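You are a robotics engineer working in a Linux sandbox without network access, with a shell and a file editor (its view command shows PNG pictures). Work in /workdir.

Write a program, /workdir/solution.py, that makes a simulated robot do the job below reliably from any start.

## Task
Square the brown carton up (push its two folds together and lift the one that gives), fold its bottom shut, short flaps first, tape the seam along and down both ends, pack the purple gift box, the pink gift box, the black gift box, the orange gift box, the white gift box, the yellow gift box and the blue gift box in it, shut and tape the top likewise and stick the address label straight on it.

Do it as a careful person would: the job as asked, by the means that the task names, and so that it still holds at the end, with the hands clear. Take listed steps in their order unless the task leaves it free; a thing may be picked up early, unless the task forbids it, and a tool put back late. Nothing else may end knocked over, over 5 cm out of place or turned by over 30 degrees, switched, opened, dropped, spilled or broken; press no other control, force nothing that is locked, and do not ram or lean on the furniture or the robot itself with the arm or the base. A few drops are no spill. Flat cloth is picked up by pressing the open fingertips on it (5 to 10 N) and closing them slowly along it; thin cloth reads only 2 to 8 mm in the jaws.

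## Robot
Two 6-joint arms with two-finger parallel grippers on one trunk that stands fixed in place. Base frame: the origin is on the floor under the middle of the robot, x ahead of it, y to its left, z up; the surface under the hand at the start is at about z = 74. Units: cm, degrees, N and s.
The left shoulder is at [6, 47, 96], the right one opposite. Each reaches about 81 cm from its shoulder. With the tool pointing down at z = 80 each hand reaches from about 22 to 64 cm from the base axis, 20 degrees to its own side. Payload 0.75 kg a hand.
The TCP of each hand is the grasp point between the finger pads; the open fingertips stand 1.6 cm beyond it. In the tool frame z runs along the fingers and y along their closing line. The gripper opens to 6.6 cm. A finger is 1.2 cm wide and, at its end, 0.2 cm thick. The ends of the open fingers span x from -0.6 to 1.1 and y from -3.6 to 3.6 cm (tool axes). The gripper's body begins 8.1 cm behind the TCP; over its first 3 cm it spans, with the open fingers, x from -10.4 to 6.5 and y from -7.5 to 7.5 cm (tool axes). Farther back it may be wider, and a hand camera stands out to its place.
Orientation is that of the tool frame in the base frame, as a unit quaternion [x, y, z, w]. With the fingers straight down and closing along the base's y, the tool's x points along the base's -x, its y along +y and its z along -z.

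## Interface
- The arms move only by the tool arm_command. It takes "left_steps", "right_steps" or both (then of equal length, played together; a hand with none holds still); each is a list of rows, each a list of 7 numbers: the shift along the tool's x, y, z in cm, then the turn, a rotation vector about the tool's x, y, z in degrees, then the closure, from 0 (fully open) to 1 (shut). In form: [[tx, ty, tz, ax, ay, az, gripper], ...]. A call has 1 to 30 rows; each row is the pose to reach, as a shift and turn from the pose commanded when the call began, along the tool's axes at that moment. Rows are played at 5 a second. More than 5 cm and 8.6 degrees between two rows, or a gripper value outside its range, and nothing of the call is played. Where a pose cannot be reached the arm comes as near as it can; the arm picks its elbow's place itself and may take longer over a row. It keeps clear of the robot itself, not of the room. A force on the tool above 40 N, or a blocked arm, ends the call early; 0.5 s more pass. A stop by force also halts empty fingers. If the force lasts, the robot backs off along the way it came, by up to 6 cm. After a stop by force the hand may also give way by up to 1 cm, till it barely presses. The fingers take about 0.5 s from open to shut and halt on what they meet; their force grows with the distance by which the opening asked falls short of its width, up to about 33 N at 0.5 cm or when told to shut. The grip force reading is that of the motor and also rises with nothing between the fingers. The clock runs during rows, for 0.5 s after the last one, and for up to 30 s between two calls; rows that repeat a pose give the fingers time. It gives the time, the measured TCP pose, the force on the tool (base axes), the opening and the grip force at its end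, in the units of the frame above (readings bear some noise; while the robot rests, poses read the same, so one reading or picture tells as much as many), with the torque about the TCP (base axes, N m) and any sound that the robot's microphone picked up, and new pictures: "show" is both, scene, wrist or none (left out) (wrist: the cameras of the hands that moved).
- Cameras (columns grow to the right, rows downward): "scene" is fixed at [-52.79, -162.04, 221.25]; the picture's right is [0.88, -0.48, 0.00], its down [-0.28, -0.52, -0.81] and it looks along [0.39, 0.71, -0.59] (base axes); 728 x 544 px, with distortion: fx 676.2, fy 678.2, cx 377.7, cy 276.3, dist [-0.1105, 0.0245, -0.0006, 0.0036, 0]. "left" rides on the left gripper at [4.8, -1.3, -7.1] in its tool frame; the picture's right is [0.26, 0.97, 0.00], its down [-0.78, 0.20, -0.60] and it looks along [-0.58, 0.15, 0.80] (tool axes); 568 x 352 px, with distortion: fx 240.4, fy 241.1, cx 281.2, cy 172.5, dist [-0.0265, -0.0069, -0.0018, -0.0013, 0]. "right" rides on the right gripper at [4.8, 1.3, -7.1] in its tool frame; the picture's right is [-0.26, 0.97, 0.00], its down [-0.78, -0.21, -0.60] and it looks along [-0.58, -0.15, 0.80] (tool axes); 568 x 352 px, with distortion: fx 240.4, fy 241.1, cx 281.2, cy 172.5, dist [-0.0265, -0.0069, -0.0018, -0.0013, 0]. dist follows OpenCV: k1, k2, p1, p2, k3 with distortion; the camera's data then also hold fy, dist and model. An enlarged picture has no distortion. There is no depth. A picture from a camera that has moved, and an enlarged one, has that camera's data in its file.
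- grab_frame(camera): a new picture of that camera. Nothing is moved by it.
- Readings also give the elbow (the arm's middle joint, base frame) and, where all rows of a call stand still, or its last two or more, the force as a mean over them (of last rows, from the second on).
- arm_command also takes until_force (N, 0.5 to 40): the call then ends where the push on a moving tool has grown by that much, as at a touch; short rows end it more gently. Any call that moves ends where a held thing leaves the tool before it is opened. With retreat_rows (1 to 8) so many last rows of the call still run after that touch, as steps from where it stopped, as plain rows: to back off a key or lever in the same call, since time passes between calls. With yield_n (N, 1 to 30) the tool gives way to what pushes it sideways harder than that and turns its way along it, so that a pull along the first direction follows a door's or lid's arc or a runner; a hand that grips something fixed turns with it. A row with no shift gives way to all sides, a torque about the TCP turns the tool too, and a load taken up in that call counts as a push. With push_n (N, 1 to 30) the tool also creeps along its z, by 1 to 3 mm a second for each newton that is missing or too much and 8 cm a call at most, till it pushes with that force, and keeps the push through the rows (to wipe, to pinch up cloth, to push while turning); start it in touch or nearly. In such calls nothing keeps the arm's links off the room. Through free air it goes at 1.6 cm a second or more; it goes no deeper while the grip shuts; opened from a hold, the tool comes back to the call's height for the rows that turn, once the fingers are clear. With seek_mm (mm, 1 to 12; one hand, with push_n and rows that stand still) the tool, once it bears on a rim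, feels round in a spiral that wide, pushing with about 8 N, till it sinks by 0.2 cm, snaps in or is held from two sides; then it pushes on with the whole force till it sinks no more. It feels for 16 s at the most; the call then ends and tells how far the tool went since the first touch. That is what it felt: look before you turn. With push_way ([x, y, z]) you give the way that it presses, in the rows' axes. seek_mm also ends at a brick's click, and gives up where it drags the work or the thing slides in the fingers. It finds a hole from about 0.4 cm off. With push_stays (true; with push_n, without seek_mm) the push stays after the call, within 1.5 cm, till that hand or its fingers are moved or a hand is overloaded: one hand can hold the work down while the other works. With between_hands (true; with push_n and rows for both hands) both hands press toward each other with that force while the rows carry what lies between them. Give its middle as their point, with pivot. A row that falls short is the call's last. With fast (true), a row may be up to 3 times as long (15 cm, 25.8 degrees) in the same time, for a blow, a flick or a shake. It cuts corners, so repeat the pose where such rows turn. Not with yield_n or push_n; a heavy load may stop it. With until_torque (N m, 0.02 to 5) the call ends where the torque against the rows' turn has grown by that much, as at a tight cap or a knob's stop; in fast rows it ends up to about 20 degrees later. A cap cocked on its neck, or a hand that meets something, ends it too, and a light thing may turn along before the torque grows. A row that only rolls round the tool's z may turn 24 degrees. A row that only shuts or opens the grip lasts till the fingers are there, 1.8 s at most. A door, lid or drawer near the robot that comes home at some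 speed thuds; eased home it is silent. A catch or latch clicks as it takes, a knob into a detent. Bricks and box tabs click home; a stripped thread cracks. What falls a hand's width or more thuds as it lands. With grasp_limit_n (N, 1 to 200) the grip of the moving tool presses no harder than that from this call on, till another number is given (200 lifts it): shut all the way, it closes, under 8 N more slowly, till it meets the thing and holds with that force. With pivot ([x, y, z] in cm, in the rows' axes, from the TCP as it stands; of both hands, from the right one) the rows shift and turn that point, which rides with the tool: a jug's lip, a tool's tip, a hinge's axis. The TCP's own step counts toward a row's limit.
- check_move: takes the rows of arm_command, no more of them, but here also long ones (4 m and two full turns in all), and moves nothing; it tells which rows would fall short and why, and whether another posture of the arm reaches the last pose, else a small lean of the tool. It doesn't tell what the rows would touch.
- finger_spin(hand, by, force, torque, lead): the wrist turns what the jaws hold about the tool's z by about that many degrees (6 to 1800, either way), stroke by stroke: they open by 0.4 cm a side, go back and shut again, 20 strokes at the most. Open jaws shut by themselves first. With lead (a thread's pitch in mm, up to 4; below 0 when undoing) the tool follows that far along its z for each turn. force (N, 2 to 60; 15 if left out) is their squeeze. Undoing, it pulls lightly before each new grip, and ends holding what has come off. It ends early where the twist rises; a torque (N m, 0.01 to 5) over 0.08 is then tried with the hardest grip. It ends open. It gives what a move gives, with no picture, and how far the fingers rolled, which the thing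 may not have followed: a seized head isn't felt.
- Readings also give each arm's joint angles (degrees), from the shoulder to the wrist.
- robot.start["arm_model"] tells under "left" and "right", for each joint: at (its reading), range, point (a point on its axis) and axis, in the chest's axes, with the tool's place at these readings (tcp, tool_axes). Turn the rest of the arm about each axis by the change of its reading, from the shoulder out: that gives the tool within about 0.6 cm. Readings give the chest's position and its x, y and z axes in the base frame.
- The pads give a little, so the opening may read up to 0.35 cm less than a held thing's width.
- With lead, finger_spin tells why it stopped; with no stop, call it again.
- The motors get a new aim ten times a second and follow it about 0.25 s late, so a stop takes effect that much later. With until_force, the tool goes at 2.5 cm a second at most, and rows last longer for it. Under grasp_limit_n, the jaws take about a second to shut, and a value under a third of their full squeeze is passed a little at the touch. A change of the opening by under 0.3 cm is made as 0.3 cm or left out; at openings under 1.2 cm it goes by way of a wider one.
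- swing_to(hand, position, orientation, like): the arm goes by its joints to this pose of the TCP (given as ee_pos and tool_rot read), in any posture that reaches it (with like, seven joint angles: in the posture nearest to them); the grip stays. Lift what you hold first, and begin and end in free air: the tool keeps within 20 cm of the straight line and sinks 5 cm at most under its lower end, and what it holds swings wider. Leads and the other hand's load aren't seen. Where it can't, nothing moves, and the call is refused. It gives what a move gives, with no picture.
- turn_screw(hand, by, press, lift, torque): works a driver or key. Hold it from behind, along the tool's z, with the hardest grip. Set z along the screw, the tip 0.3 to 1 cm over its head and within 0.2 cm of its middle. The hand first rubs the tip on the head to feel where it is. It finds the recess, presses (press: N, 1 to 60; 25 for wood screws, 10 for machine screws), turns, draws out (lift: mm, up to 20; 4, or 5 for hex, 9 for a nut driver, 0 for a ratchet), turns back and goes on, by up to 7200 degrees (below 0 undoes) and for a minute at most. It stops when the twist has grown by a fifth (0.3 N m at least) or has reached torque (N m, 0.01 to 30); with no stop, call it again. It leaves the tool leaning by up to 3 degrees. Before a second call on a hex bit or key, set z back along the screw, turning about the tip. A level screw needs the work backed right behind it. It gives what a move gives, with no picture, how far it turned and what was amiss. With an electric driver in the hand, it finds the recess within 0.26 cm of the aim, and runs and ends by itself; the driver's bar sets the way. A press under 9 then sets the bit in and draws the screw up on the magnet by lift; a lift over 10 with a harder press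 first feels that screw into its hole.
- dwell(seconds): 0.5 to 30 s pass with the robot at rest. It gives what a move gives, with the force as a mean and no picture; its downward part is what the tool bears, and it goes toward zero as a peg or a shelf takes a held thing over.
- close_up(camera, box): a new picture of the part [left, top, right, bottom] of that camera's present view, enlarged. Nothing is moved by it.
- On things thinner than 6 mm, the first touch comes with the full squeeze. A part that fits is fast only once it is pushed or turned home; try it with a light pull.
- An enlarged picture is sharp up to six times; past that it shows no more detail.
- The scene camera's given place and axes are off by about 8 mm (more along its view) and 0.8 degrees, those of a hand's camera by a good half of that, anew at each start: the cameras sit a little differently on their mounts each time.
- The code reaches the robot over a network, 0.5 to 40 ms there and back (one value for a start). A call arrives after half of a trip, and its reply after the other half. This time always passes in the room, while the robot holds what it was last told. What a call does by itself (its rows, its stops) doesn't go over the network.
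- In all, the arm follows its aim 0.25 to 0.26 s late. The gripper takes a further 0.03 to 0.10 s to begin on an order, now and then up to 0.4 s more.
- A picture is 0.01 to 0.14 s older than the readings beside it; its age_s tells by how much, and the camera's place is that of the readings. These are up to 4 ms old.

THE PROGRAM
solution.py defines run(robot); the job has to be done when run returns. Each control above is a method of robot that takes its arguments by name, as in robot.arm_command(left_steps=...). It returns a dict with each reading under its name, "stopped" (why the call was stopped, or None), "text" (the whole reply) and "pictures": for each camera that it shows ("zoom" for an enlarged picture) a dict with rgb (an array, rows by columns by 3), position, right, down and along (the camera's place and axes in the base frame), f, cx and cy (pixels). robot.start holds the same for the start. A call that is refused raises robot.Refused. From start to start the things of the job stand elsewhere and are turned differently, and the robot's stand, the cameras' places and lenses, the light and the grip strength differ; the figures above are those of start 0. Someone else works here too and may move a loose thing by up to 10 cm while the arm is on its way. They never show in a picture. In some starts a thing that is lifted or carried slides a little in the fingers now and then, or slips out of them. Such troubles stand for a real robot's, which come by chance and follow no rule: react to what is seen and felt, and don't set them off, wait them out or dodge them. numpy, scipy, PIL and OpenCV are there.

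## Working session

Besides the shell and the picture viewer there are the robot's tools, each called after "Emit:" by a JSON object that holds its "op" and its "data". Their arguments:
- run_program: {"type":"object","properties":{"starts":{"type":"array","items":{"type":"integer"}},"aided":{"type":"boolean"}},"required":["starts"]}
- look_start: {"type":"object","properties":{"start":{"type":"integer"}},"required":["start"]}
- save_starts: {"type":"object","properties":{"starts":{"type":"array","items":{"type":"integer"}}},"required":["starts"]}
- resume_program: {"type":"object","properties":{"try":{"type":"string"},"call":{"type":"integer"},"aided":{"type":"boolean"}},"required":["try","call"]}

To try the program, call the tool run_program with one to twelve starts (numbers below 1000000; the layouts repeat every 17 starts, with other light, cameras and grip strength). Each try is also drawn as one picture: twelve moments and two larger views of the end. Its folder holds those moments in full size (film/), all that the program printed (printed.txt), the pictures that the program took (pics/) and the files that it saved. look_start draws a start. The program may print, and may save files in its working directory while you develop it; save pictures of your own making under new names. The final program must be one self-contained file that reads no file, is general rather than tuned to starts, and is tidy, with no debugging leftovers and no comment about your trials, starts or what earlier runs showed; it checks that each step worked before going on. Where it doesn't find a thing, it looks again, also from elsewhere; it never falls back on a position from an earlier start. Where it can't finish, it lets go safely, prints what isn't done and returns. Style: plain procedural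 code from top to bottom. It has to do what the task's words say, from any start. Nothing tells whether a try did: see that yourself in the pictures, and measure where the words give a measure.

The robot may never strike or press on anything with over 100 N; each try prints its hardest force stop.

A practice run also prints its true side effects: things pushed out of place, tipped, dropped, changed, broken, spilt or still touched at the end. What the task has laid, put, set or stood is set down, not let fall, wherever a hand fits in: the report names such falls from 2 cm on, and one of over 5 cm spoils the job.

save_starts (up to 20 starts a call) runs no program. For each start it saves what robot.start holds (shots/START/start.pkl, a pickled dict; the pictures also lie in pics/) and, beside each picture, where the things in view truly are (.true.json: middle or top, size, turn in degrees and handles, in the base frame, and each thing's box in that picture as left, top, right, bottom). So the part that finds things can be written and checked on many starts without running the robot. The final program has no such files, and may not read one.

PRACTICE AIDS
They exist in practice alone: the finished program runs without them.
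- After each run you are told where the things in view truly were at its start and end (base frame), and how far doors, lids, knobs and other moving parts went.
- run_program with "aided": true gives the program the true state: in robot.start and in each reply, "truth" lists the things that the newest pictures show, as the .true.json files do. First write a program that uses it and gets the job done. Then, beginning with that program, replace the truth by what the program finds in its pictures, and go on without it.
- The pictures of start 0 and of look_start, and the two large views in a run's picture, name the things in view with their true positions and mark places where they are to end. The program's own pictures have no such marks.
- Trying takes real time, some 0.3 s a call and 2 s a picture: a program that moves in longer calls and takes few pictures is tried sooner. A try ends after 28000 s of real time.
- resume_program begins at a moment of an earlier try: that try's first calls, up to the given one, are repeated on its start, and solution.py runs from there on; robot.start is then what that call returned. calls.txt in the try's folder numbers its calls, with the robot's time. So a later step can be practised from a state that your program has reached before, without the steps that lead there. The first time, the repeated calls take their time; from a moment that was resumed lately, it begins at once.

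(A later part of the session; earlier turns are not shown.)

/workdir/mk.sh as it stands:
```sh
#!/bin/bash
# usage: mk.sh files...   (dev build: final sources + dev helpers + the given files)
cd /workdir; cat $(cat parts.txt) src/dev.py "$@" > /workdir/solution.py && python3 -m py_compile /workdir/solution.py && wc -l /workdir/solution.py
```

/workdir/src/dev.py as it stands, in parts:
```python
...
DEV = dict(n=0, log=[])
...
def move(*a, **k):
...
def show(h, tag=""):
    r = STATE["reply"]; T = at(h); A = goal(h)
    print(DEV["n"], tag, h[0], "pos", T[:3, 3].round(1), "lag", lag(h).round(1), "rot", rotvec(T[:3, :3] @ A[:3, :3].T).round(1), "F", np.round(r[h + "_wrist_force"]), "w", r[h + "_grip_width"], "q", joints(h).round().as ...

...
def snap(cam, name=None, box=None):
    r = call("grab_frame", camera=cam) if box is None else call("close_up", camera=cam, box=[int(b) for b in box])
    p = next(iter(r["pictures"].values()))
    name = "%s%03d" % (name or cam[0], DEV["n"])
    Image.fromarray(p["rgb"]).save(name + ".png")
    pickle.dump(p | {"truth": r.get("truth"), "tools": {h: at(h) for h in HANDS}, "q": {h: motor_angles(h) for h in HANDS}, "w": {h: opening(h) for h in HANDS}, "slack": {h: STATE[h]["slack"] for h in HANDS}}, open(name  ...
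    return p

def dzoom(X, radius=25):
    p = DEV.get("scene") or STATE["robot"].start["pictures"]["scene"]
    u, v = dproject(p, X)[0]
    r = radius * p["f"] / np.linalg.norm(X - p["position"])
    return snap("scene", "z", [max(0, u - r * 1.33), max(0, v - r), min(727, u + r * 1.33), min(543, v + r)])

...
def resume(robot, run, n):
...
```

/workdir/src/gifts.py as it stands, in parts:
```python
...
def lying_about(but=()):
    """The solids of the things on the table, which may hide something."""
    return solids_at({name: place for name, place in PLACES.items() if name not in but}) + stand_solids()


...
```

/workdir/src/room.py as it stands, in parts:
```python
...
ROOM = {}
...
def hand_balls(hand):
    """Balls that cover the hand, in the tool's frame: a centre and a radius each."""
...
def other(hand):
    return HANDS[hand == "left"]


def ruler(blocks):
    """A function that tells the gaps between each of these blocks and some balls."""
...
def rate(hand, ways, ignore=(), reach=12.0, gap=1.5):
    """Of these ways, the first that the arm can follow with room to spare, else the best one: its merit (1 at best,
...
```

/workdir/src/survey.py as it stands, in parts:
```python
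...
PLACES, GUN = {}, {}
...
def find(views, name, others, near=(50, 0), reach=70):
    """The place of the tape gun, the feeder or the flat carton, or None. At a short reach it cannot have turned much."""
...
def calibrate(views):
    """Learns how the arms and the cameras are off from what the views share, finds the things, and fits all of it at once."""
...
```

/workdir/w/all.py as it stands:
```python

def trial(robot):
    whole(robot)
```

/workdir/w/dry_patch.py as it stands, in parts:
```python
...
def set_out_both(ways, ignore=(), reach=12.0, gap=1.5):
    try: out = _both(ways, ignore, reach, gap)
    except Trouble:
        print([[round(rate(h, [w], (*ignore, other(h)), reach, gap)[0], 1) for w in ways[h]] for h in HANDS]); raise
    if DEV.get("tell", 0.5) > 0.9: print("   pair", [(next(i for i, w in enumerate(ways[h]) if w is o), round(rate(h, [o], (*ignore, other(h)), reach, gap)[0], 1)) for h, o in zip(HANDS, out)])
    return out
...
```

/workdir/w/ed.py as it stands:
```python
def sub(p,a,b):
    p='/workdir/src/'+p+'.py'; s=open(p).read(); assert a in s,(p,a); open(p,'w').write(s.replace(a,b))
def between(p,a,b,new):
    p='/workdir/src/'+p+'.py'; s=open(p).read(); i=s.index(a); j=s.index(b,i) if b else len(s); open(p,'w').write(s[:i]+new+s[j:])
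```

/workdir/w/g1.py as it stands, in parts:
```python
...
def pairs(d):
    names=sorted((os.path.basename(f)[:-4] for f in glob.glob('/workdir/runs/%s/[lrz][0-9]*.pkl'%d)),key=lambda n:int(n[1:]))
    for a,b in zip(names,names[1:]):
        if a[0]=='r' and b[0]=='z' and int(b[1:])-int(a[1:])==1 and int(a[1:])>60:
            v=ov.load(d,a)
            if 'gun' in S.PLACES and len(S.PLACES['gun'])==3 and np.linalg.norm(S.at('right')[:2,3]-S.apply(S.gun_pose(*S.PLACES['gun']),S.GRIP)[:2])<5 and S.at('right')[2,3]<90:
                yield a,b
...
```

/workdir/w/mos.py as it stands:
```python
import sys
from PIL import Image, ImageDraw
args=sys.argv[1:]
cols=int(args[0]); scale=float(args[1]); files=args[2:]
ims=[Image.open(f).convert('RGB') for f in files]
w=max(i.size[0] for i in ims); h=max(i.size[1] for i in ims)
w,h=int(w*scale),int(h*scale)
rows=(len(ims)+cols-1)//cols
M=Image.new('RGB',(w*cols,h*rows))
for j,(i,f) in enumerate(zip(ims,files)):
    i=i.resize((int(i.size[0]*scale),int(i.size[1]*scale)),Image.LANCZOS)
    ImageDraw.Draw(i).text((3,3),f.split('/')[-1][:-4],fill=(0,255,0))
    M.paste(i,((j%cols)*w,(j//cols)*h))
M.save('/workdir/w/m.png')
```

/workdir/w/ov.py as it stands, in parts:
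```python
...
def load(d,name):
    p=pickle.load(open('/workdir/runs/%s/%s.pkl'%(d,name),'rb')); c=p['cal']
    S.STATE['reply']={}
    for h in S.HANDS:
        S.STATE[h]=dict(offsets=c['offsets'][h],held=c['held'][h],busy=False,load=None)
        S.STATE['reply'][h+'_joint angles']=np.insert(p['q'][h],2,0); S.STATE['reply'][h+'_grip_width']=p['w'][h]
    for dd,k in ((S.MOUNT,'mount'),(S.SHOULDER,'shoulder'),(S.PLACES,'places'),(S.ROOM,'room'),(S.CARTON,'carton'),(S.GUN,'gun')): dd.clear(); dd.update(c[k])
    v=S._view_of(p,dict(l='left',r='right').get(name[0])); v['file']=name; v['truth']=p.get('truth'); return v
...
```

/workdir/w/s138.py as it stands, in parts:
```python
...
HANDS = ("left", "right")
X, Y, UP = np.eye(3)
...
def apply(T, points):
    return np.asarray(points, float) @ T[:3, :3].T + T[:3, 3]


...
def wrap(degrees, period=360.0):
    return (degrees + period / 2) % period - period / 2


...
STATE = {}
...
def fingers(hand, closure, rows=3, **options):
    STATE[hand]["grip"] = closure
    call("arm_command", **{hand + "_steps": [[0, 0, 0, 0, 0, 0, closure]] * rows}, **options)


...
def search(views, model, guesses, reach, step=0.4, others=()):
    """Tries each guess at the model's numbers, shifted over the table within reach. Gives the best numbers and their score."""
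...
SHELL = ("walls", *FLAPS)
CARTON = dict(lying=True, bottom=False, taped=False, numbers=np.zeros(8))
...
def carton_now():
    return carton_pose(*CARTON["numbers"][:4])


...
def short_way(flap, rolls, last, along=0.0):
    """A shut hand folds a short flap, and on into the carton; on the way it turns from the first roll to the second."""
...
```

```bash
cd /workdir; cat > w/e77.py <<'E'

def trial(robot):
    resume(robot, 138, 135)
    for hand in HANDS:
        fingers(hand, 1.0)
    ways = lambda hand, along: [short_way(hand + "hand", rolls, 170, along) for rolls in ((0, -58), (-180, -122))]
    along = max((0, -2, -4), key=lambda along: min(rate("right", ways("right", along), (*SHELL, "left"))[0], 0.8))
    left, right = set_out_both({hand: ways(hand, along) for hand in HANDS}, SHELL)
    print(along)
    for a, b in ((1, 9), (9, 12), (12, 14), (14, 16), (16, 18), (18, 21)):
        ok = move(left[a:b], right[a:b], cm=1.0)
        show("left", str(b)); show("right"); snap("left"); dzoom(carton_now()[:3, 3] + 6 * UP, 20)
        if not ok: break
E
./mk.sh w/e77.py
```

```text
2761 /workdir/solution.py
```

Emit:
{"op": "resume_program", "data": {"try": "138_start319", "call": 135}}

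```text
start 319: the program ran to its end; ended at 239 s after 24 calls; force stops 1, the hardest at 42 N; side effects: order carton left bottom is still touched; order carton right bottom is still touched; order carton front bottom is still touched; picture: runs/139_start319/film.png
truly, at the start (base frame, cm): brown carton middle [35.3, 12.4, 74.2], turned -95.0 degrees; purple gift box middle [32.6, 39.9, 75.9], turned -39.0 degrees; brown carton inside top [30.8, 12.8, 82.8], turned -95.0 degrees; pink gift box middle [49.6, 48.6, 75.9], turned 112.0 degrees; black gift box middle [41.4, 31.1, 75.9], turned -146.0 degrees; orange gift box middle [26.4, 31.1, 75.9], turned -63.0 degrees; white gift box middle [37.0, -37.5, 75.9], turned 162.0 degrees; yellow gift box middle [53.9, -1.4, 75.9], turned -42.0 degrees; blue gift box middle [61.2, -40.1, 75.9], turned -97.0 degrees; address label middle [54.3, 33.0, 81.5], turned -81.0 degrees; brown carton back wall middle [33.9, -4.5, 75.2], turned to 178.0 degrees (shut 90.0, open 0.0); brown carton back top flap middle [43.3, -5.2, 75.2], turned to 0.0 degrees (shut 90.0, open 0.0); brown carton back bottom flap middle [24.6, -3.7, 75.2], turned to 0.0 degrees (shut 90.0, open 0.0); red tape gun middle [39.9, -24.3, 76.9], turned -6.0 degrees; label feeder middle [56.8, 33.5, 77.7], turned -81.0 degrees; brown carton front top flap middle [44.6, 11.7, 74.2], turned to 0.0 degrees (shut 90.0, open 0.0)
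truly, at the end (base frame, cm): brown carton middle [30.2, -8.1, 87.6], turned -51.0 degrees; purple gift box middle [32.6, 39.9, 75.9], turned -39.0 degrees; brown carton inside top [37.0, -2.7, 92.1], turned -51.0 degrees; pink gift box middle [49.6, 48.6, 75.9], turned 112.0 degrees; black gift box middle [35.8, 51.9, 75.9], turned -171.0 degrees; orange gift box middle [26.4, 31.1, 75.9], turned -63.0 degrees; white gift box middle [37.0, -37.5, 75.9], turned 162.0 degrees; yellow gift box middle [47.6, -42.0, 75.9], turned -83.0 degrees; blue gift box middle [61.2, -40.1, 75.9], turned -97.0 degrees; address label middle [54.3, 33.0, 81.5], turned -81.0 degrees; brown carton right bottom flap middle [43.8, -11.2, 88.3], turned to 159.2 degrees (shut 90.0, open 0.0); brown carton left bottom flap middle [32.1, 3.2, 91.9], turned to 95.4 degrees (shut 90.0, open 0.0); brown carton right wall middle [44.7, -12.4, 87.6], turned to 88.3 degrees (shut 90.0, open 0.0); brown carton left wall middle [29.5, 6.6, 87.6], turned to 88.3 degrees (shut 90.0, open 0.0); brown carton right top flap middle [44.7, -12.4, 78.7], turned to 0.0 degrees (shut 90.0, open 0.0); brown carton front bottom flap middle [30.1, -8.2, 97.0], turned to -2.0 degrees (shut 90.0, open 0.0)
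truly, parts that move: brown carton back wall turns from 90 (shut) to 0 (open) degrees: 178 at the start, 45 to 178 on the way, 92.3 at the end; brown carton back top flap turns from 90 (shut) to 0 (open) degrees: 0 at the start, 0 to 0.4 on the way, 0.4 at the end; brown carton back bottom flap turns from 90 (shut) to 0 (open) degrees: 0 at the start, -3.5 to 0 on the way, -1.5 at the end; brown carton front top flap turns from 90 (shut) to 0 (open) degrees: 0 at the start, 0 to 1.2 on the way, 1.2 at the end; brown carton front bottom flap turns from 90 (shut) to 0 (open) degrees: 0 at the start, -5 to 1.1 on the way, -2 at the end; brown carton left bottom flap turns from 90 (shut) to 0 (open) degrees: 0 at the start, 0 to 96.6 on the way, 95.4 at the end; brown carton left wall turns from 90 (shut) to 0 (open) degrees: 2 at the start, 2 to 135 on the way, 88.3 at the end; brown carton left top flap turns from 90 (shut) to 0 (open) degrees: 0 at the start, 0 to 0 on the way, -0 at the end
```

```bash
cd /workdir; grep -v '^ *$' runs/139_start319/printed.txt | cut -c1-220; ls runs/139_start319/*.png; python3 w/mos.py 4 0.62 $(ls runs/139_start319/l1*.png | tail -4) $(ls runs/139_start319/z1*.png | tail -4)
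```

```text
-2
140 9 l pos [30.1  2.2 98.8] lag [-0.3 -0.1  0.4] rot [-0.3  0.   0.2] F [-6.  8.  1.] w 0.0 q [ 64  14  88  -7  53 -85]
140  r pos [ 41.7 -10.4  99. ] lag [ 0.5 -0.3  0.6] rot [ 0.3 -0.8 -0.4] F [10.  4.  4.] w 0.0 q [36 32 59 24 89 10]
143 12 l pos [31.2  1.2 96.2] lag [ 0.  -0.3  0.8] rot [-1.1 -0.4  0.1] F [-3.  4.  3.] w 0.0 q [  63   20   85   -6   54 -114]
143  r pos [40.4 -9.2 96.1] lag [-0.   0.1  0.7] rot [ 0.9 -0.7  0.2] F [2. 2. 9.] w 0.0 q [39 32 65 22 83 37]
146 14 l pos [31.5  1.  93.9] lag [ 0.1 -0.2  0.5] rot [-0.8 -0.4 -0.1] F [-3.  5.  3.] w 0.0 q [  63   24   81   -4   58 -133]
146  r pos [40.3 -9.1 94. ] lag [0.1 0.1 0.8] rot [ 1.2 -0.7  1.7] F [ 4.  1. 10.] w 0.0 q [41 33 67 16 80 55]
149 16 l pos [31.4  1.  93.4] lag [ 0.2 -0.6  2.1] rot [-2.4 -1.2 -1. ] F [-5. 10. 12.] w 0.0 q [  62   29   73   -1   68 -137]
149  r pos [40.5 -9.2 91.8] lag [0.1 0.2 0.5] rot [ 0.5 -0.2  0. ] F [1. 2. 7.] w 0.0 q [45 34 67  8 78 61]
152 18 l pos [30.7  1.2 93.5] lag [ 0.2 -1.1  3.8] rot [-4.8 -1.9 -1.7] F [-6. 14. 21.] w 0.0 q [  62   32   67    1   77 -138]
152  r pos [40.9 -9.9 90.1] lag [-0.1  0.3  0.4] rot [ 0.7 -0.2  0.1] F [-1.  1.  6.] w 0.0 q [47 35 69 -1 76 65]
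stopped: stopped in row 4 (left hand): the force on the tool passed its limit at 42 N (the readings are from after the stop); the commanded pose is now the measured one
157 21 l pos [29.8  2.3 93.7] lag [0. 0. 0.] rot [0. 0. 0.] F [ 0. -0.  3.] w 0.0 q [  61   34   63    4   85 -137]
157  r pos [ 41.9 -11.   88.3] lag [-0.   0.1  0. ] rot [ 0.1 -0.1  0.1] F [-2. -0. -1.] w 0.0 q [ 49  37  69 -11  75  70]
runs/139_start319/film.png
runs/139_start319/l141.png
runs/139_start319/l144.png
runs/139_start319/l147.png
runs/139_start319/l150.png
runs/139_start319/l153.png
runs/139_start319/l158.png
runs/139_start319/z142.png
runs/139_start319/z145.png
runs/139_start319/z148.png
runs/139_start319/z151.png
runs/139_start319/z154.png
runs/139_start319/z159.png
```

View /workdir/w/m.png

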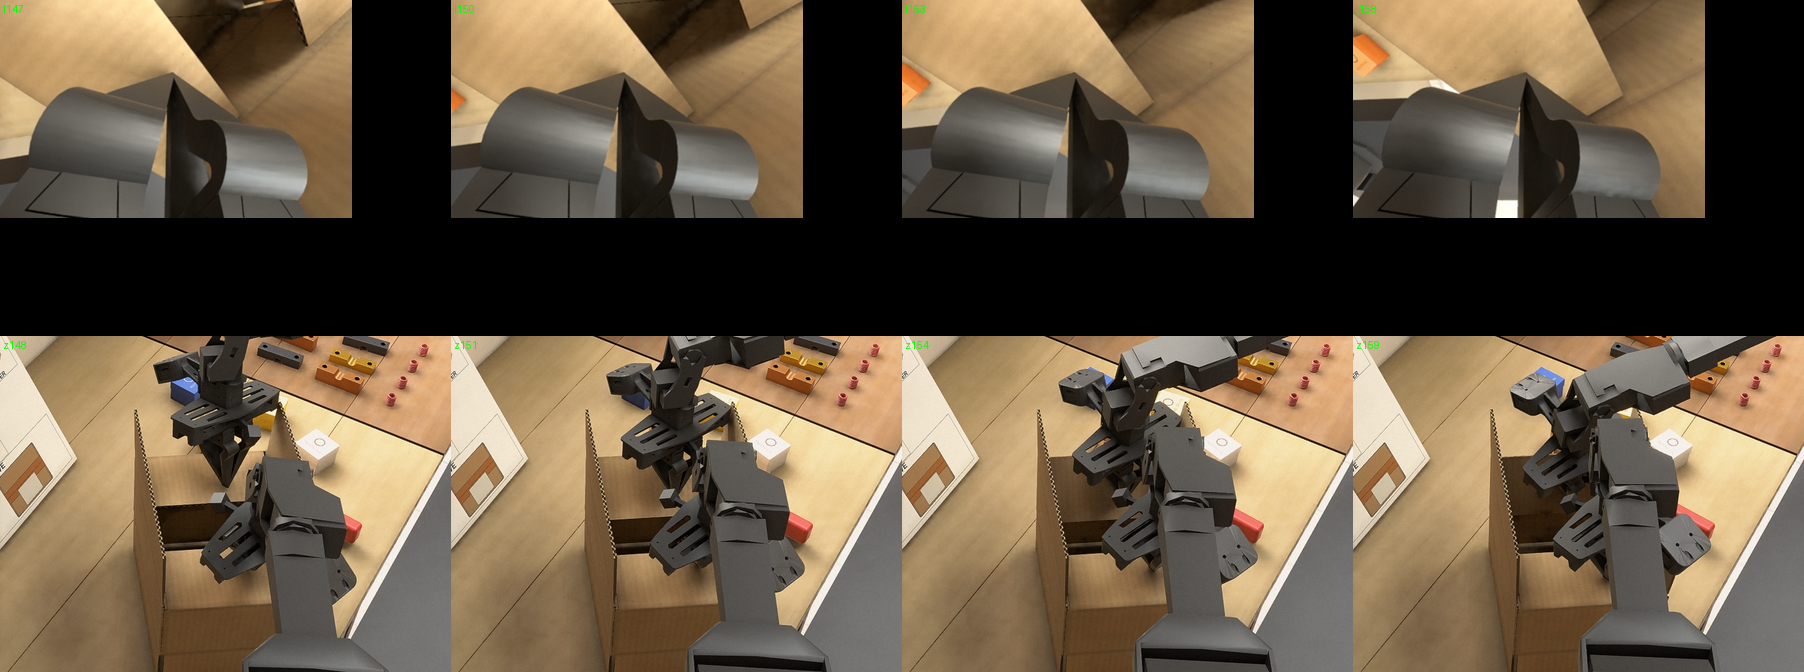

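```bash
cd /workdir; ./mk.sh; cat > w/g3.py <<'E'
import sys,glob,os,pickle,re,numpy as np
sys.path.insert(0,'/workdir'); import solution as S
S.joints=lambda h:S.STATE[h]['q']; S.opening=lambda h:0.0
for d in sys.argv[1:]:
    n=int(re.search(r'== 2 stand_up t=\d+ CHECKPOINT (\d+)',open(d+'/printed.txt').read()).group(1))
    S.DEV['start']=d.split('start')[-1]; S.ROOM.clear(); S.PLACES.clear(); S.resume(None,int(os.path.basename(d)[:3]),n)
    ways=lambda hand,along,r=58:[S.short_way(hand+'hand',rolls,170,along) for rolls in ((0,-r),(-180,-180+r))]
    merits=[S.rate('right',ways('right',a),(*S.SHELL,'left'))[0] for a in (0,-1,-2,-4)]
    along=max((0,-2,-4),key=lambda a:min(S.rate('right',ways('right',a),(*S.SHELL,'left'))[0],0.8))
    out=[]
    for h in S.HANDS:
        m,k,way,q=S.rate(h,ways(h,along),(*S.SHELL,S.other(h)))
        g=[min(S.ruler(S.ROOM[f])(np.column_stack([S.apply(T,S.hand_balls(h)[:,:3]),S.hand_balls(h)[:,3]])).min() for T in way) for f in ('near','far')]
        out.append('%s #%d %.1f %.1f'%(h[0],k,*g))
    print(d[-3:],S.CARTON['numbers'][:3].round(1),along,np.round(merits,2),*out)
E
OMP_NUM_THREADS=1 python3 w/g3.py runs/135_* runs/138_*
```

```text
2748 /workdir/solution.py
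300 [ 36.5  -2.7 -49.9] 0 [0.97 0.97 0.97 0.97] l #0 0.9 1.5 r #0 1.5 0.9
301 [ 37.   -3.  -49.9] 0 [0.97 0.97 0.97 0.97] l #0 1.0 1.5 r #0 1.4 1.1
302 [ 36.6  -2.6 -49.3] 0 [0.96 0.97 0.97 0.97] l #0 0.9 1.6 r #0 1.5 1.0
303 [ 37.   -3.7 -49.7] 0 [0.97 0.97 0.97 0.97] l #0 1.2 1.5 r #0 1.8 0.8
304 [ 36.5  -2.6 -50.2] 0 [0.97 0.97 0.97 0.97] l #0 1.0 1.5 r #0 1.5 1.0
305 [ 36.3  -2.2 -50.9] 0 [0.97 0.97 0.97 0.97] l #0 0.7 1.5 r #0 1.5 0.7
306 [ 36.5  -2.4 -49.8] -2 [0.7  0.97 0.97 0.97] l #0 -0.3 3.6 r #0 0.2 3.0
307 [ 37.3  -3.9 -50.1] 0 [0.97 0.97 0.97 0.97] l #0 0.9 1.7 r #0 1.5 1.1
308 [ 36.7  -2.4 -49.8] 0 [0.95 0.97 0.97 0.97] l #0 0.9 1.7 r #0 1.5 1.2
309 [ 37.   -3.6 -49.8] 0 [0.97 0.97 0.97 0.97] l #0 1.2 1.5 r #0 1.2 1.3
310 [ 38.4  -3.8 -49.7] -2 [0.62 0.97 0.97 0.97] l #0 -0.9 3.6 r #0 -0.5 3.1
311 [ 36.3  -2.4 -49.6] 0 [0.97 0.97 0.97 0.97] l #0 0.8 1.6 r #0 1.5 0.9
312 [ 36.1  -2.7 -50. ] 0 [0.97 0.97 0.97 0.97] l #0 0.7 1.5 r #0 1.5 0.8
313 [ 36.3  -2.5 -49.8] 0 [0.97 0.97 0.97 0.97] l #0 0.8 1.6 r #0 1.6 0.9
314 [ 36.4  -2.5 -51.1] 0 [0.97 0.97 0.97 0.97] l #0 0.8 1.6 r #0 1.5 1.0
315 [ 36.9  -2.5 -49.6] 0 [0.97 0.97 0.97 0.97] l #0 1.3 1.5 r #0 1.7 0.9
316 [ 36.3  -2.7 -49.7] 0 [0.97 0.97 0.97 0.97] l #0 1.2 1.6 r #0 1.6 1.2
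317 [ 36.9  -3.3 -50.2] 0 [0.97 0.97 0.97 0.97] l #0 0.4 1.7 r #0 1.7 0.3
318 [ 36.3  -2.7 -49.4] 0 [0.97 0.97 0.97 0.97] l #0 0.9 1.6 r #0 1.6 1.0
319 [ 37.3  -2.6 -50.3] -2 [0.69 0.97 0.97 0.97] l #0 -0.9 3.7 r #0 -0.7 3.4
```

```bash
cd /workdir; python3 - <<'E'
import sys; sys.path.insert(0,'/workdir/w')
from ed import *
sub('flaps','''along = max((0, -2, -4), key=lambda along: min(rate("right", ways("right", along), (*SHELL, "left"))[0], 0.8))''','''along = max((0, -1, -2, -4), key=lambda along: min(rate("right", ways("right", along), (*SHELL, "left"))[0], 0.5))''')
E
./mk.sh; cat > w/g4.py <<'E'
import sys,glob,os,pickle,re,time,numpy as np
sys.path.insert(0,'/workdir/w'); import ov; from ov import S
for d in sys.argv[1:]:
    n=int(re.search(r'CHECKPOINT (\d+)',open(d+'/printed.txt').read()).group(1)); b=os.path.basename(d)
    names=sorted((os.path.basename(f)[:-4] for f in glob.glob(d+'/[Slrz][0-9]*.pkl')),key=lambda x:int(x[1:]))
    views=[ov.load(b,x) for x in names if int(x[1:])<=n and int(x[1:])>0]
    S.STATE['scene']=views[0]; t=time.process_time()
    share=S.calibrate(views); old=pickle.load(open(d+'/ck%d.pkl'%n,'rb'))['cal']['places']
    print(b[-3:],len(views),round(share,2),'%.0fs'%(time.process_time()-t),[k for k in old if k not in S.PLACES],' '.join('%s %.1f/%.0f'%(k[:3],np.hypot(*(S.PLACES[k]-old[k])[:2]),S.wrap(S.PLACES[k][2]-old[k][2],90)) for k in ('gun','feeder','carton') if k in S.PLACES),'gifts %.1f'%max(np.hypot(*(S.PLACES[k]-old[k])[:2]) for k in S.GIFTS if k in S.PLACES),flush=True)
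E
(OMP_NUM_THREADS=1 python3 w/g4.py runs/138_* > /tmp/a.txt 2>&1 & OMP_NUM_THREADS=1 python3 w/g4.py runs/135_* > /tmp/b.txt 2>&1; wait); cat /tmp/a.txt /tmp/b.txt
```

```text
2748 /workdir/solution.py
310 20 0.79 17s [] gun 0.0/0 fee 0.0/0 car 0.0/-0 gifts 0.0
311 20 0.74 19s [] gun 0.0/-0 fee 0.0/-0 car 0.0/0 gifts 0.0
312 20 0.78 18s [] gun 0.0/0 fee 0.0/-0 car 0.0/0 gifts 0.0
313 20 0.76 17s [] gun 0.0/0 fee 0.0/0 car 0.0/0 gifts 0.0
314 20 0.76 18s [] gun 0.0/-0 fee 0.0/-0 car 0.0/-0 gifts 0.0
315 20 0.77 18s [] gun 0.0/0 fee 0.0/0 car 0.0/-0 gifts 0.0
316 20 0.78 19s [] gun 0.0/-0 fee 0.0/-0 car 0.0/-0 gifts 0.0
317 20 0.79 19s [] gun 0.0/-0 fee 0.0/-0 car 0.0/0 gifts 0.0
318 20 0.79 19s [] gun 0.0/0 fee 0.0/-0 car 0.0/0 gifts 0.0
319 20 0.78 19s [] gun 0.0/-0 fee 0.0/-0 car 0.0/-0 gifts 0.0
300 20 0.78 18s [] gun 0.0/0 fee 0.0/-0 car 0.0/-0 gifts 0.0
301 20 0.75 19s [] gun 0.0/0 fee 0.0/-0 car 0.0/-0 gifts 0.0
302 20 0.78 19s [] gun 0.0/-0 fee 0.0/-0 car 0.0/-0 gifts 0.0
303 20 0.74 17s [] gun 0.0/0 fee 0.0/0 car 0.0/0 gifts 0.0
304 20 0.76 18s [] gun 0.0/-0 fee 0.0/0 car 0.0/-0 gifts 0.0
305 20 0.75 18s [] gun 0.0/0 fee 0.0/0 car 0.0/-0 gifts 0.0
306 20 0.77 18s [] gun 0.0/0 fee 0.0/-0 car 0.0/-0 gifts 0.0
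307 20 0.77 18s [] gun 0.0/0 fee 0.0/0 car 0.0/0 gifts 0.0
308 20 0.76 19s [] gun 0.0/0 fee 0.0/0 car 0.0/0 gifts 0.0
309 20 0.72 19s [] gun 0.0/0 fee 0.0/0 car 0.0/0 gifts 0.0
```

```bash
cd /workdir; cat > w/g5.py <<'E'
import sys; sys.path.insert(0,'/workdir/w'); from g1 import *
for d in sys.argv[1:]:
    d=os.path.basename(d); out=[]
    for a,b in pairs(d):
        views=[ov.load(d,a),ov.load(d,b)]; was=S.PLACES['gun']
        others=S.lying_about(but=['gun'])+sum((S.ROOM.get(p,[]) for p in S.SHELL),[])
        p=S.find(views,'gun',others,was[:2],2.0); q=S.find(views,'gun',others,was[:2],13)
        f=lambda p:'None' if p is None else '%.1f/%.0f'%(np.hypot(*(p-was)[:2]),S.wrap(p[2]-was[2]))
        out.append(f(p) if f(p)==f(q) else f(p)+'|'+f(q))
    print(d[-3:],*out,flush=True)
E
(OMP_NUM_THREADS=1 python3 w/g5.py runs/138_* > /tmp/a.txt 2>&1 & OMP_NUM_THREADS=1 python3 w/g5.py runs/135_* > /tmp/b.txt 2>&1; wait); cat /tmp/a.txt /tmp/b.txt; cat w/ends.py; python3 w/ends.py runs/138_* 
```

```text
310 0.0/-0 1.3/0 0.0/-0 1.3/-0
311 0.0/-0 1.6/1 0.3/-0 2.4/1 0.0/-0 1.3/1
312 0.0/-0
313 0.0/-0 1.6/0 0.1/-1 1.3/0
314 0.0/1 1.1/0 0.2/1|0.3/1 1.1/0 0.3/1 0.9/1
315 0.0/0|0.1/0 1.1/0 0.0/-0 1.4/1
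316 0.0/0 1.5/1 0.0/-0 1.5/1
317 0.0/-0 1.8/0 0.0/0 1.0/0
318 0.0/0|0.0/-0 1.4/0 0.1/-2 1.9/0 0.0/0 1.3/1|1.3/0
319 0.1/0 1.3/-0 0.2/0 1.5/-1
300 0.0/-0 1.6/0 0.0/-0 2.2/1
301 0.0/-0 2.2/0 0.0/0 2.6/-0
302 0.0/-0 1.4/-0 0.1/-2 1.2/0
303 0.0/0 2.1/-0|2.1/-1 0.1/-1 1.1/-1|1.0/-1
304 0.0/-0 1.0/0 0.0/0 1.0/1
305 0.1/-0 1.2/1 0.0/-0 1.5/0
306 0.0/0 0.9/-1 0.0/-0 1.8/-1 0.2/-3 0.7/-0
307 0.0/-0 1.5/-0 0.0/-0 1.0/-1 0.0/-0 1.4/0
308 0.1/0 1.2/-0 0.1/0 0.9/1 0.3/-2 1.6/1
309 0.0/-0 2.2/2 0.0/-0 1.1/1
"""ends.py RUNDIRS... : rectified end walls after each taping -> w/m.png"""
import sys,glob,os,pickle,numpy as np,cv2
sys.path.insert(0,'/workdir/w'); import ov; from ov import S
def wall(v,C,s):
    yy,zz=np.meshgrid(np.arange(-9.5,9.5,0.1),np.arange(1.5,-8,-0.1))
    P=S.apply(C,np.stack([np.full(yy.shape,s*(S.HALF[0]+0.18)),s*yy,S.TOP+zz],-1).reshape(-1,3))
    px,seen=S.sight(v,P); n=C[:3,0]*s; d=v['eye'][:3,3]-P.mean(0)
    im=S.sample(v['rgb'],S.project(v,P).reshape(*yy.shape,2))
    return seen.mean()**2*max(0,n@S.unit(d))*min(S.scale_at(v,P.mean(0)),9),im
rows=[]
for d in sys.argv[1:]:
    d=os.path.basename(d); names=sorted((os.path.basename(f)[:-4] for f in glob.glob('/workdir/runs/%s/[lrz][0-9]*.pkl'%d)),key=lambda n:int(n[1:]))
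    sessions,cur,had=[],None,False
    for n in names:
        c=pickle.load(open('/workdir/runs/%s/%s.pkl'%(d,n),'rb'))['cal']
        if 'gun' not in c['places'] and c['gun'].get('home') is not None: had,cur=True,None; continue
        if had and c['carton']['taped']: cur=[]; sessions.append(cur); had=False
        if cur is not None and not c['carton']['lying'] and len(cur)<10 and (not cur or int(n[1:])-int(cur[-1][1:])<6): cur.append(n)
    ims=[]
    for ses in sessions:
        ov.load(d,ses[min(5,len(ses)-1)]); C=S.carton_now(); vs=[ov.load(d,n) for n in ses[2:]]
        if not vs: continue
        for s in (-1,1):
            (q,im),v=max(((wall(v,C,s),v) for v in vs),key=lambda t:t[0][0]); im=im.copy()
            for z in (0,2,4,6): cv2.line(im,(0,15+10*z),(8,15+10*z),(0,255,0))
            cv2.putText(im,'%s %s %s'%(d.split('start')[1],'LR'[s>0],v['file']),(12,90),0,0.4,(0,0,255),1); ims.append(im)
    rows+=ims
ov.sheet(rows,8,95)
```

View /workdir/w/m.png

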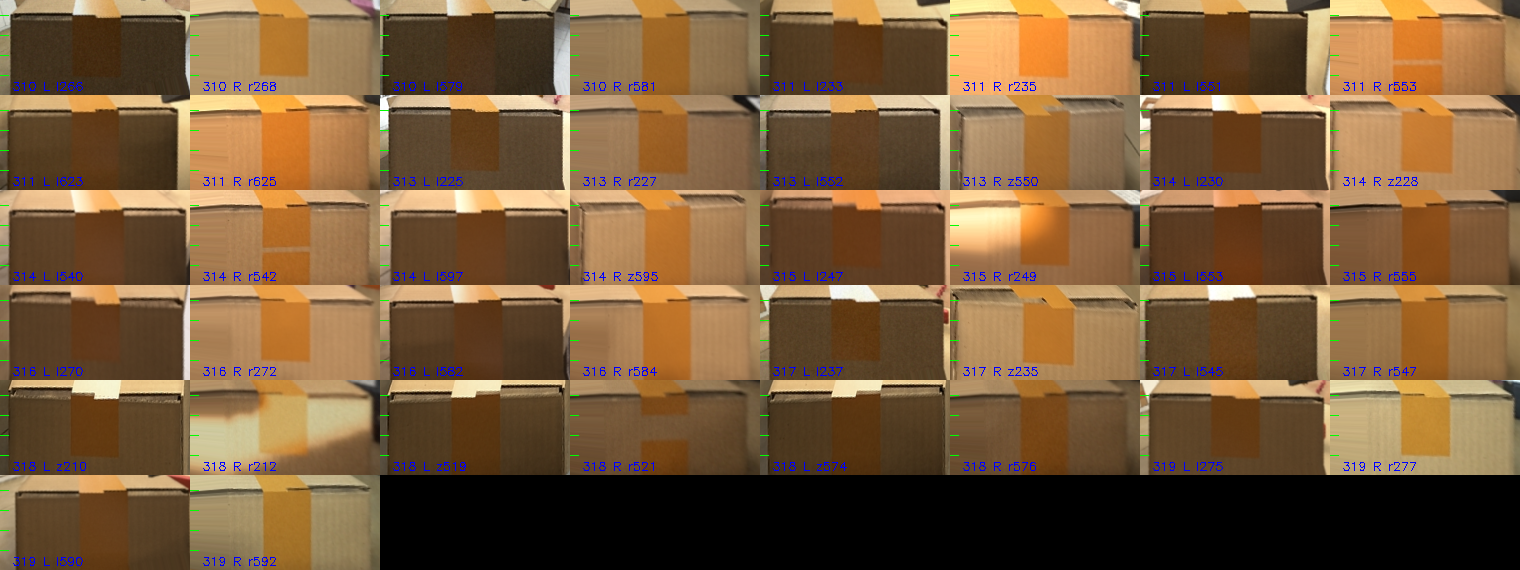

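```bash
cd /workdir; ./mk.sh w/all.py
```

```text
2751 /workdir/solution.py
```

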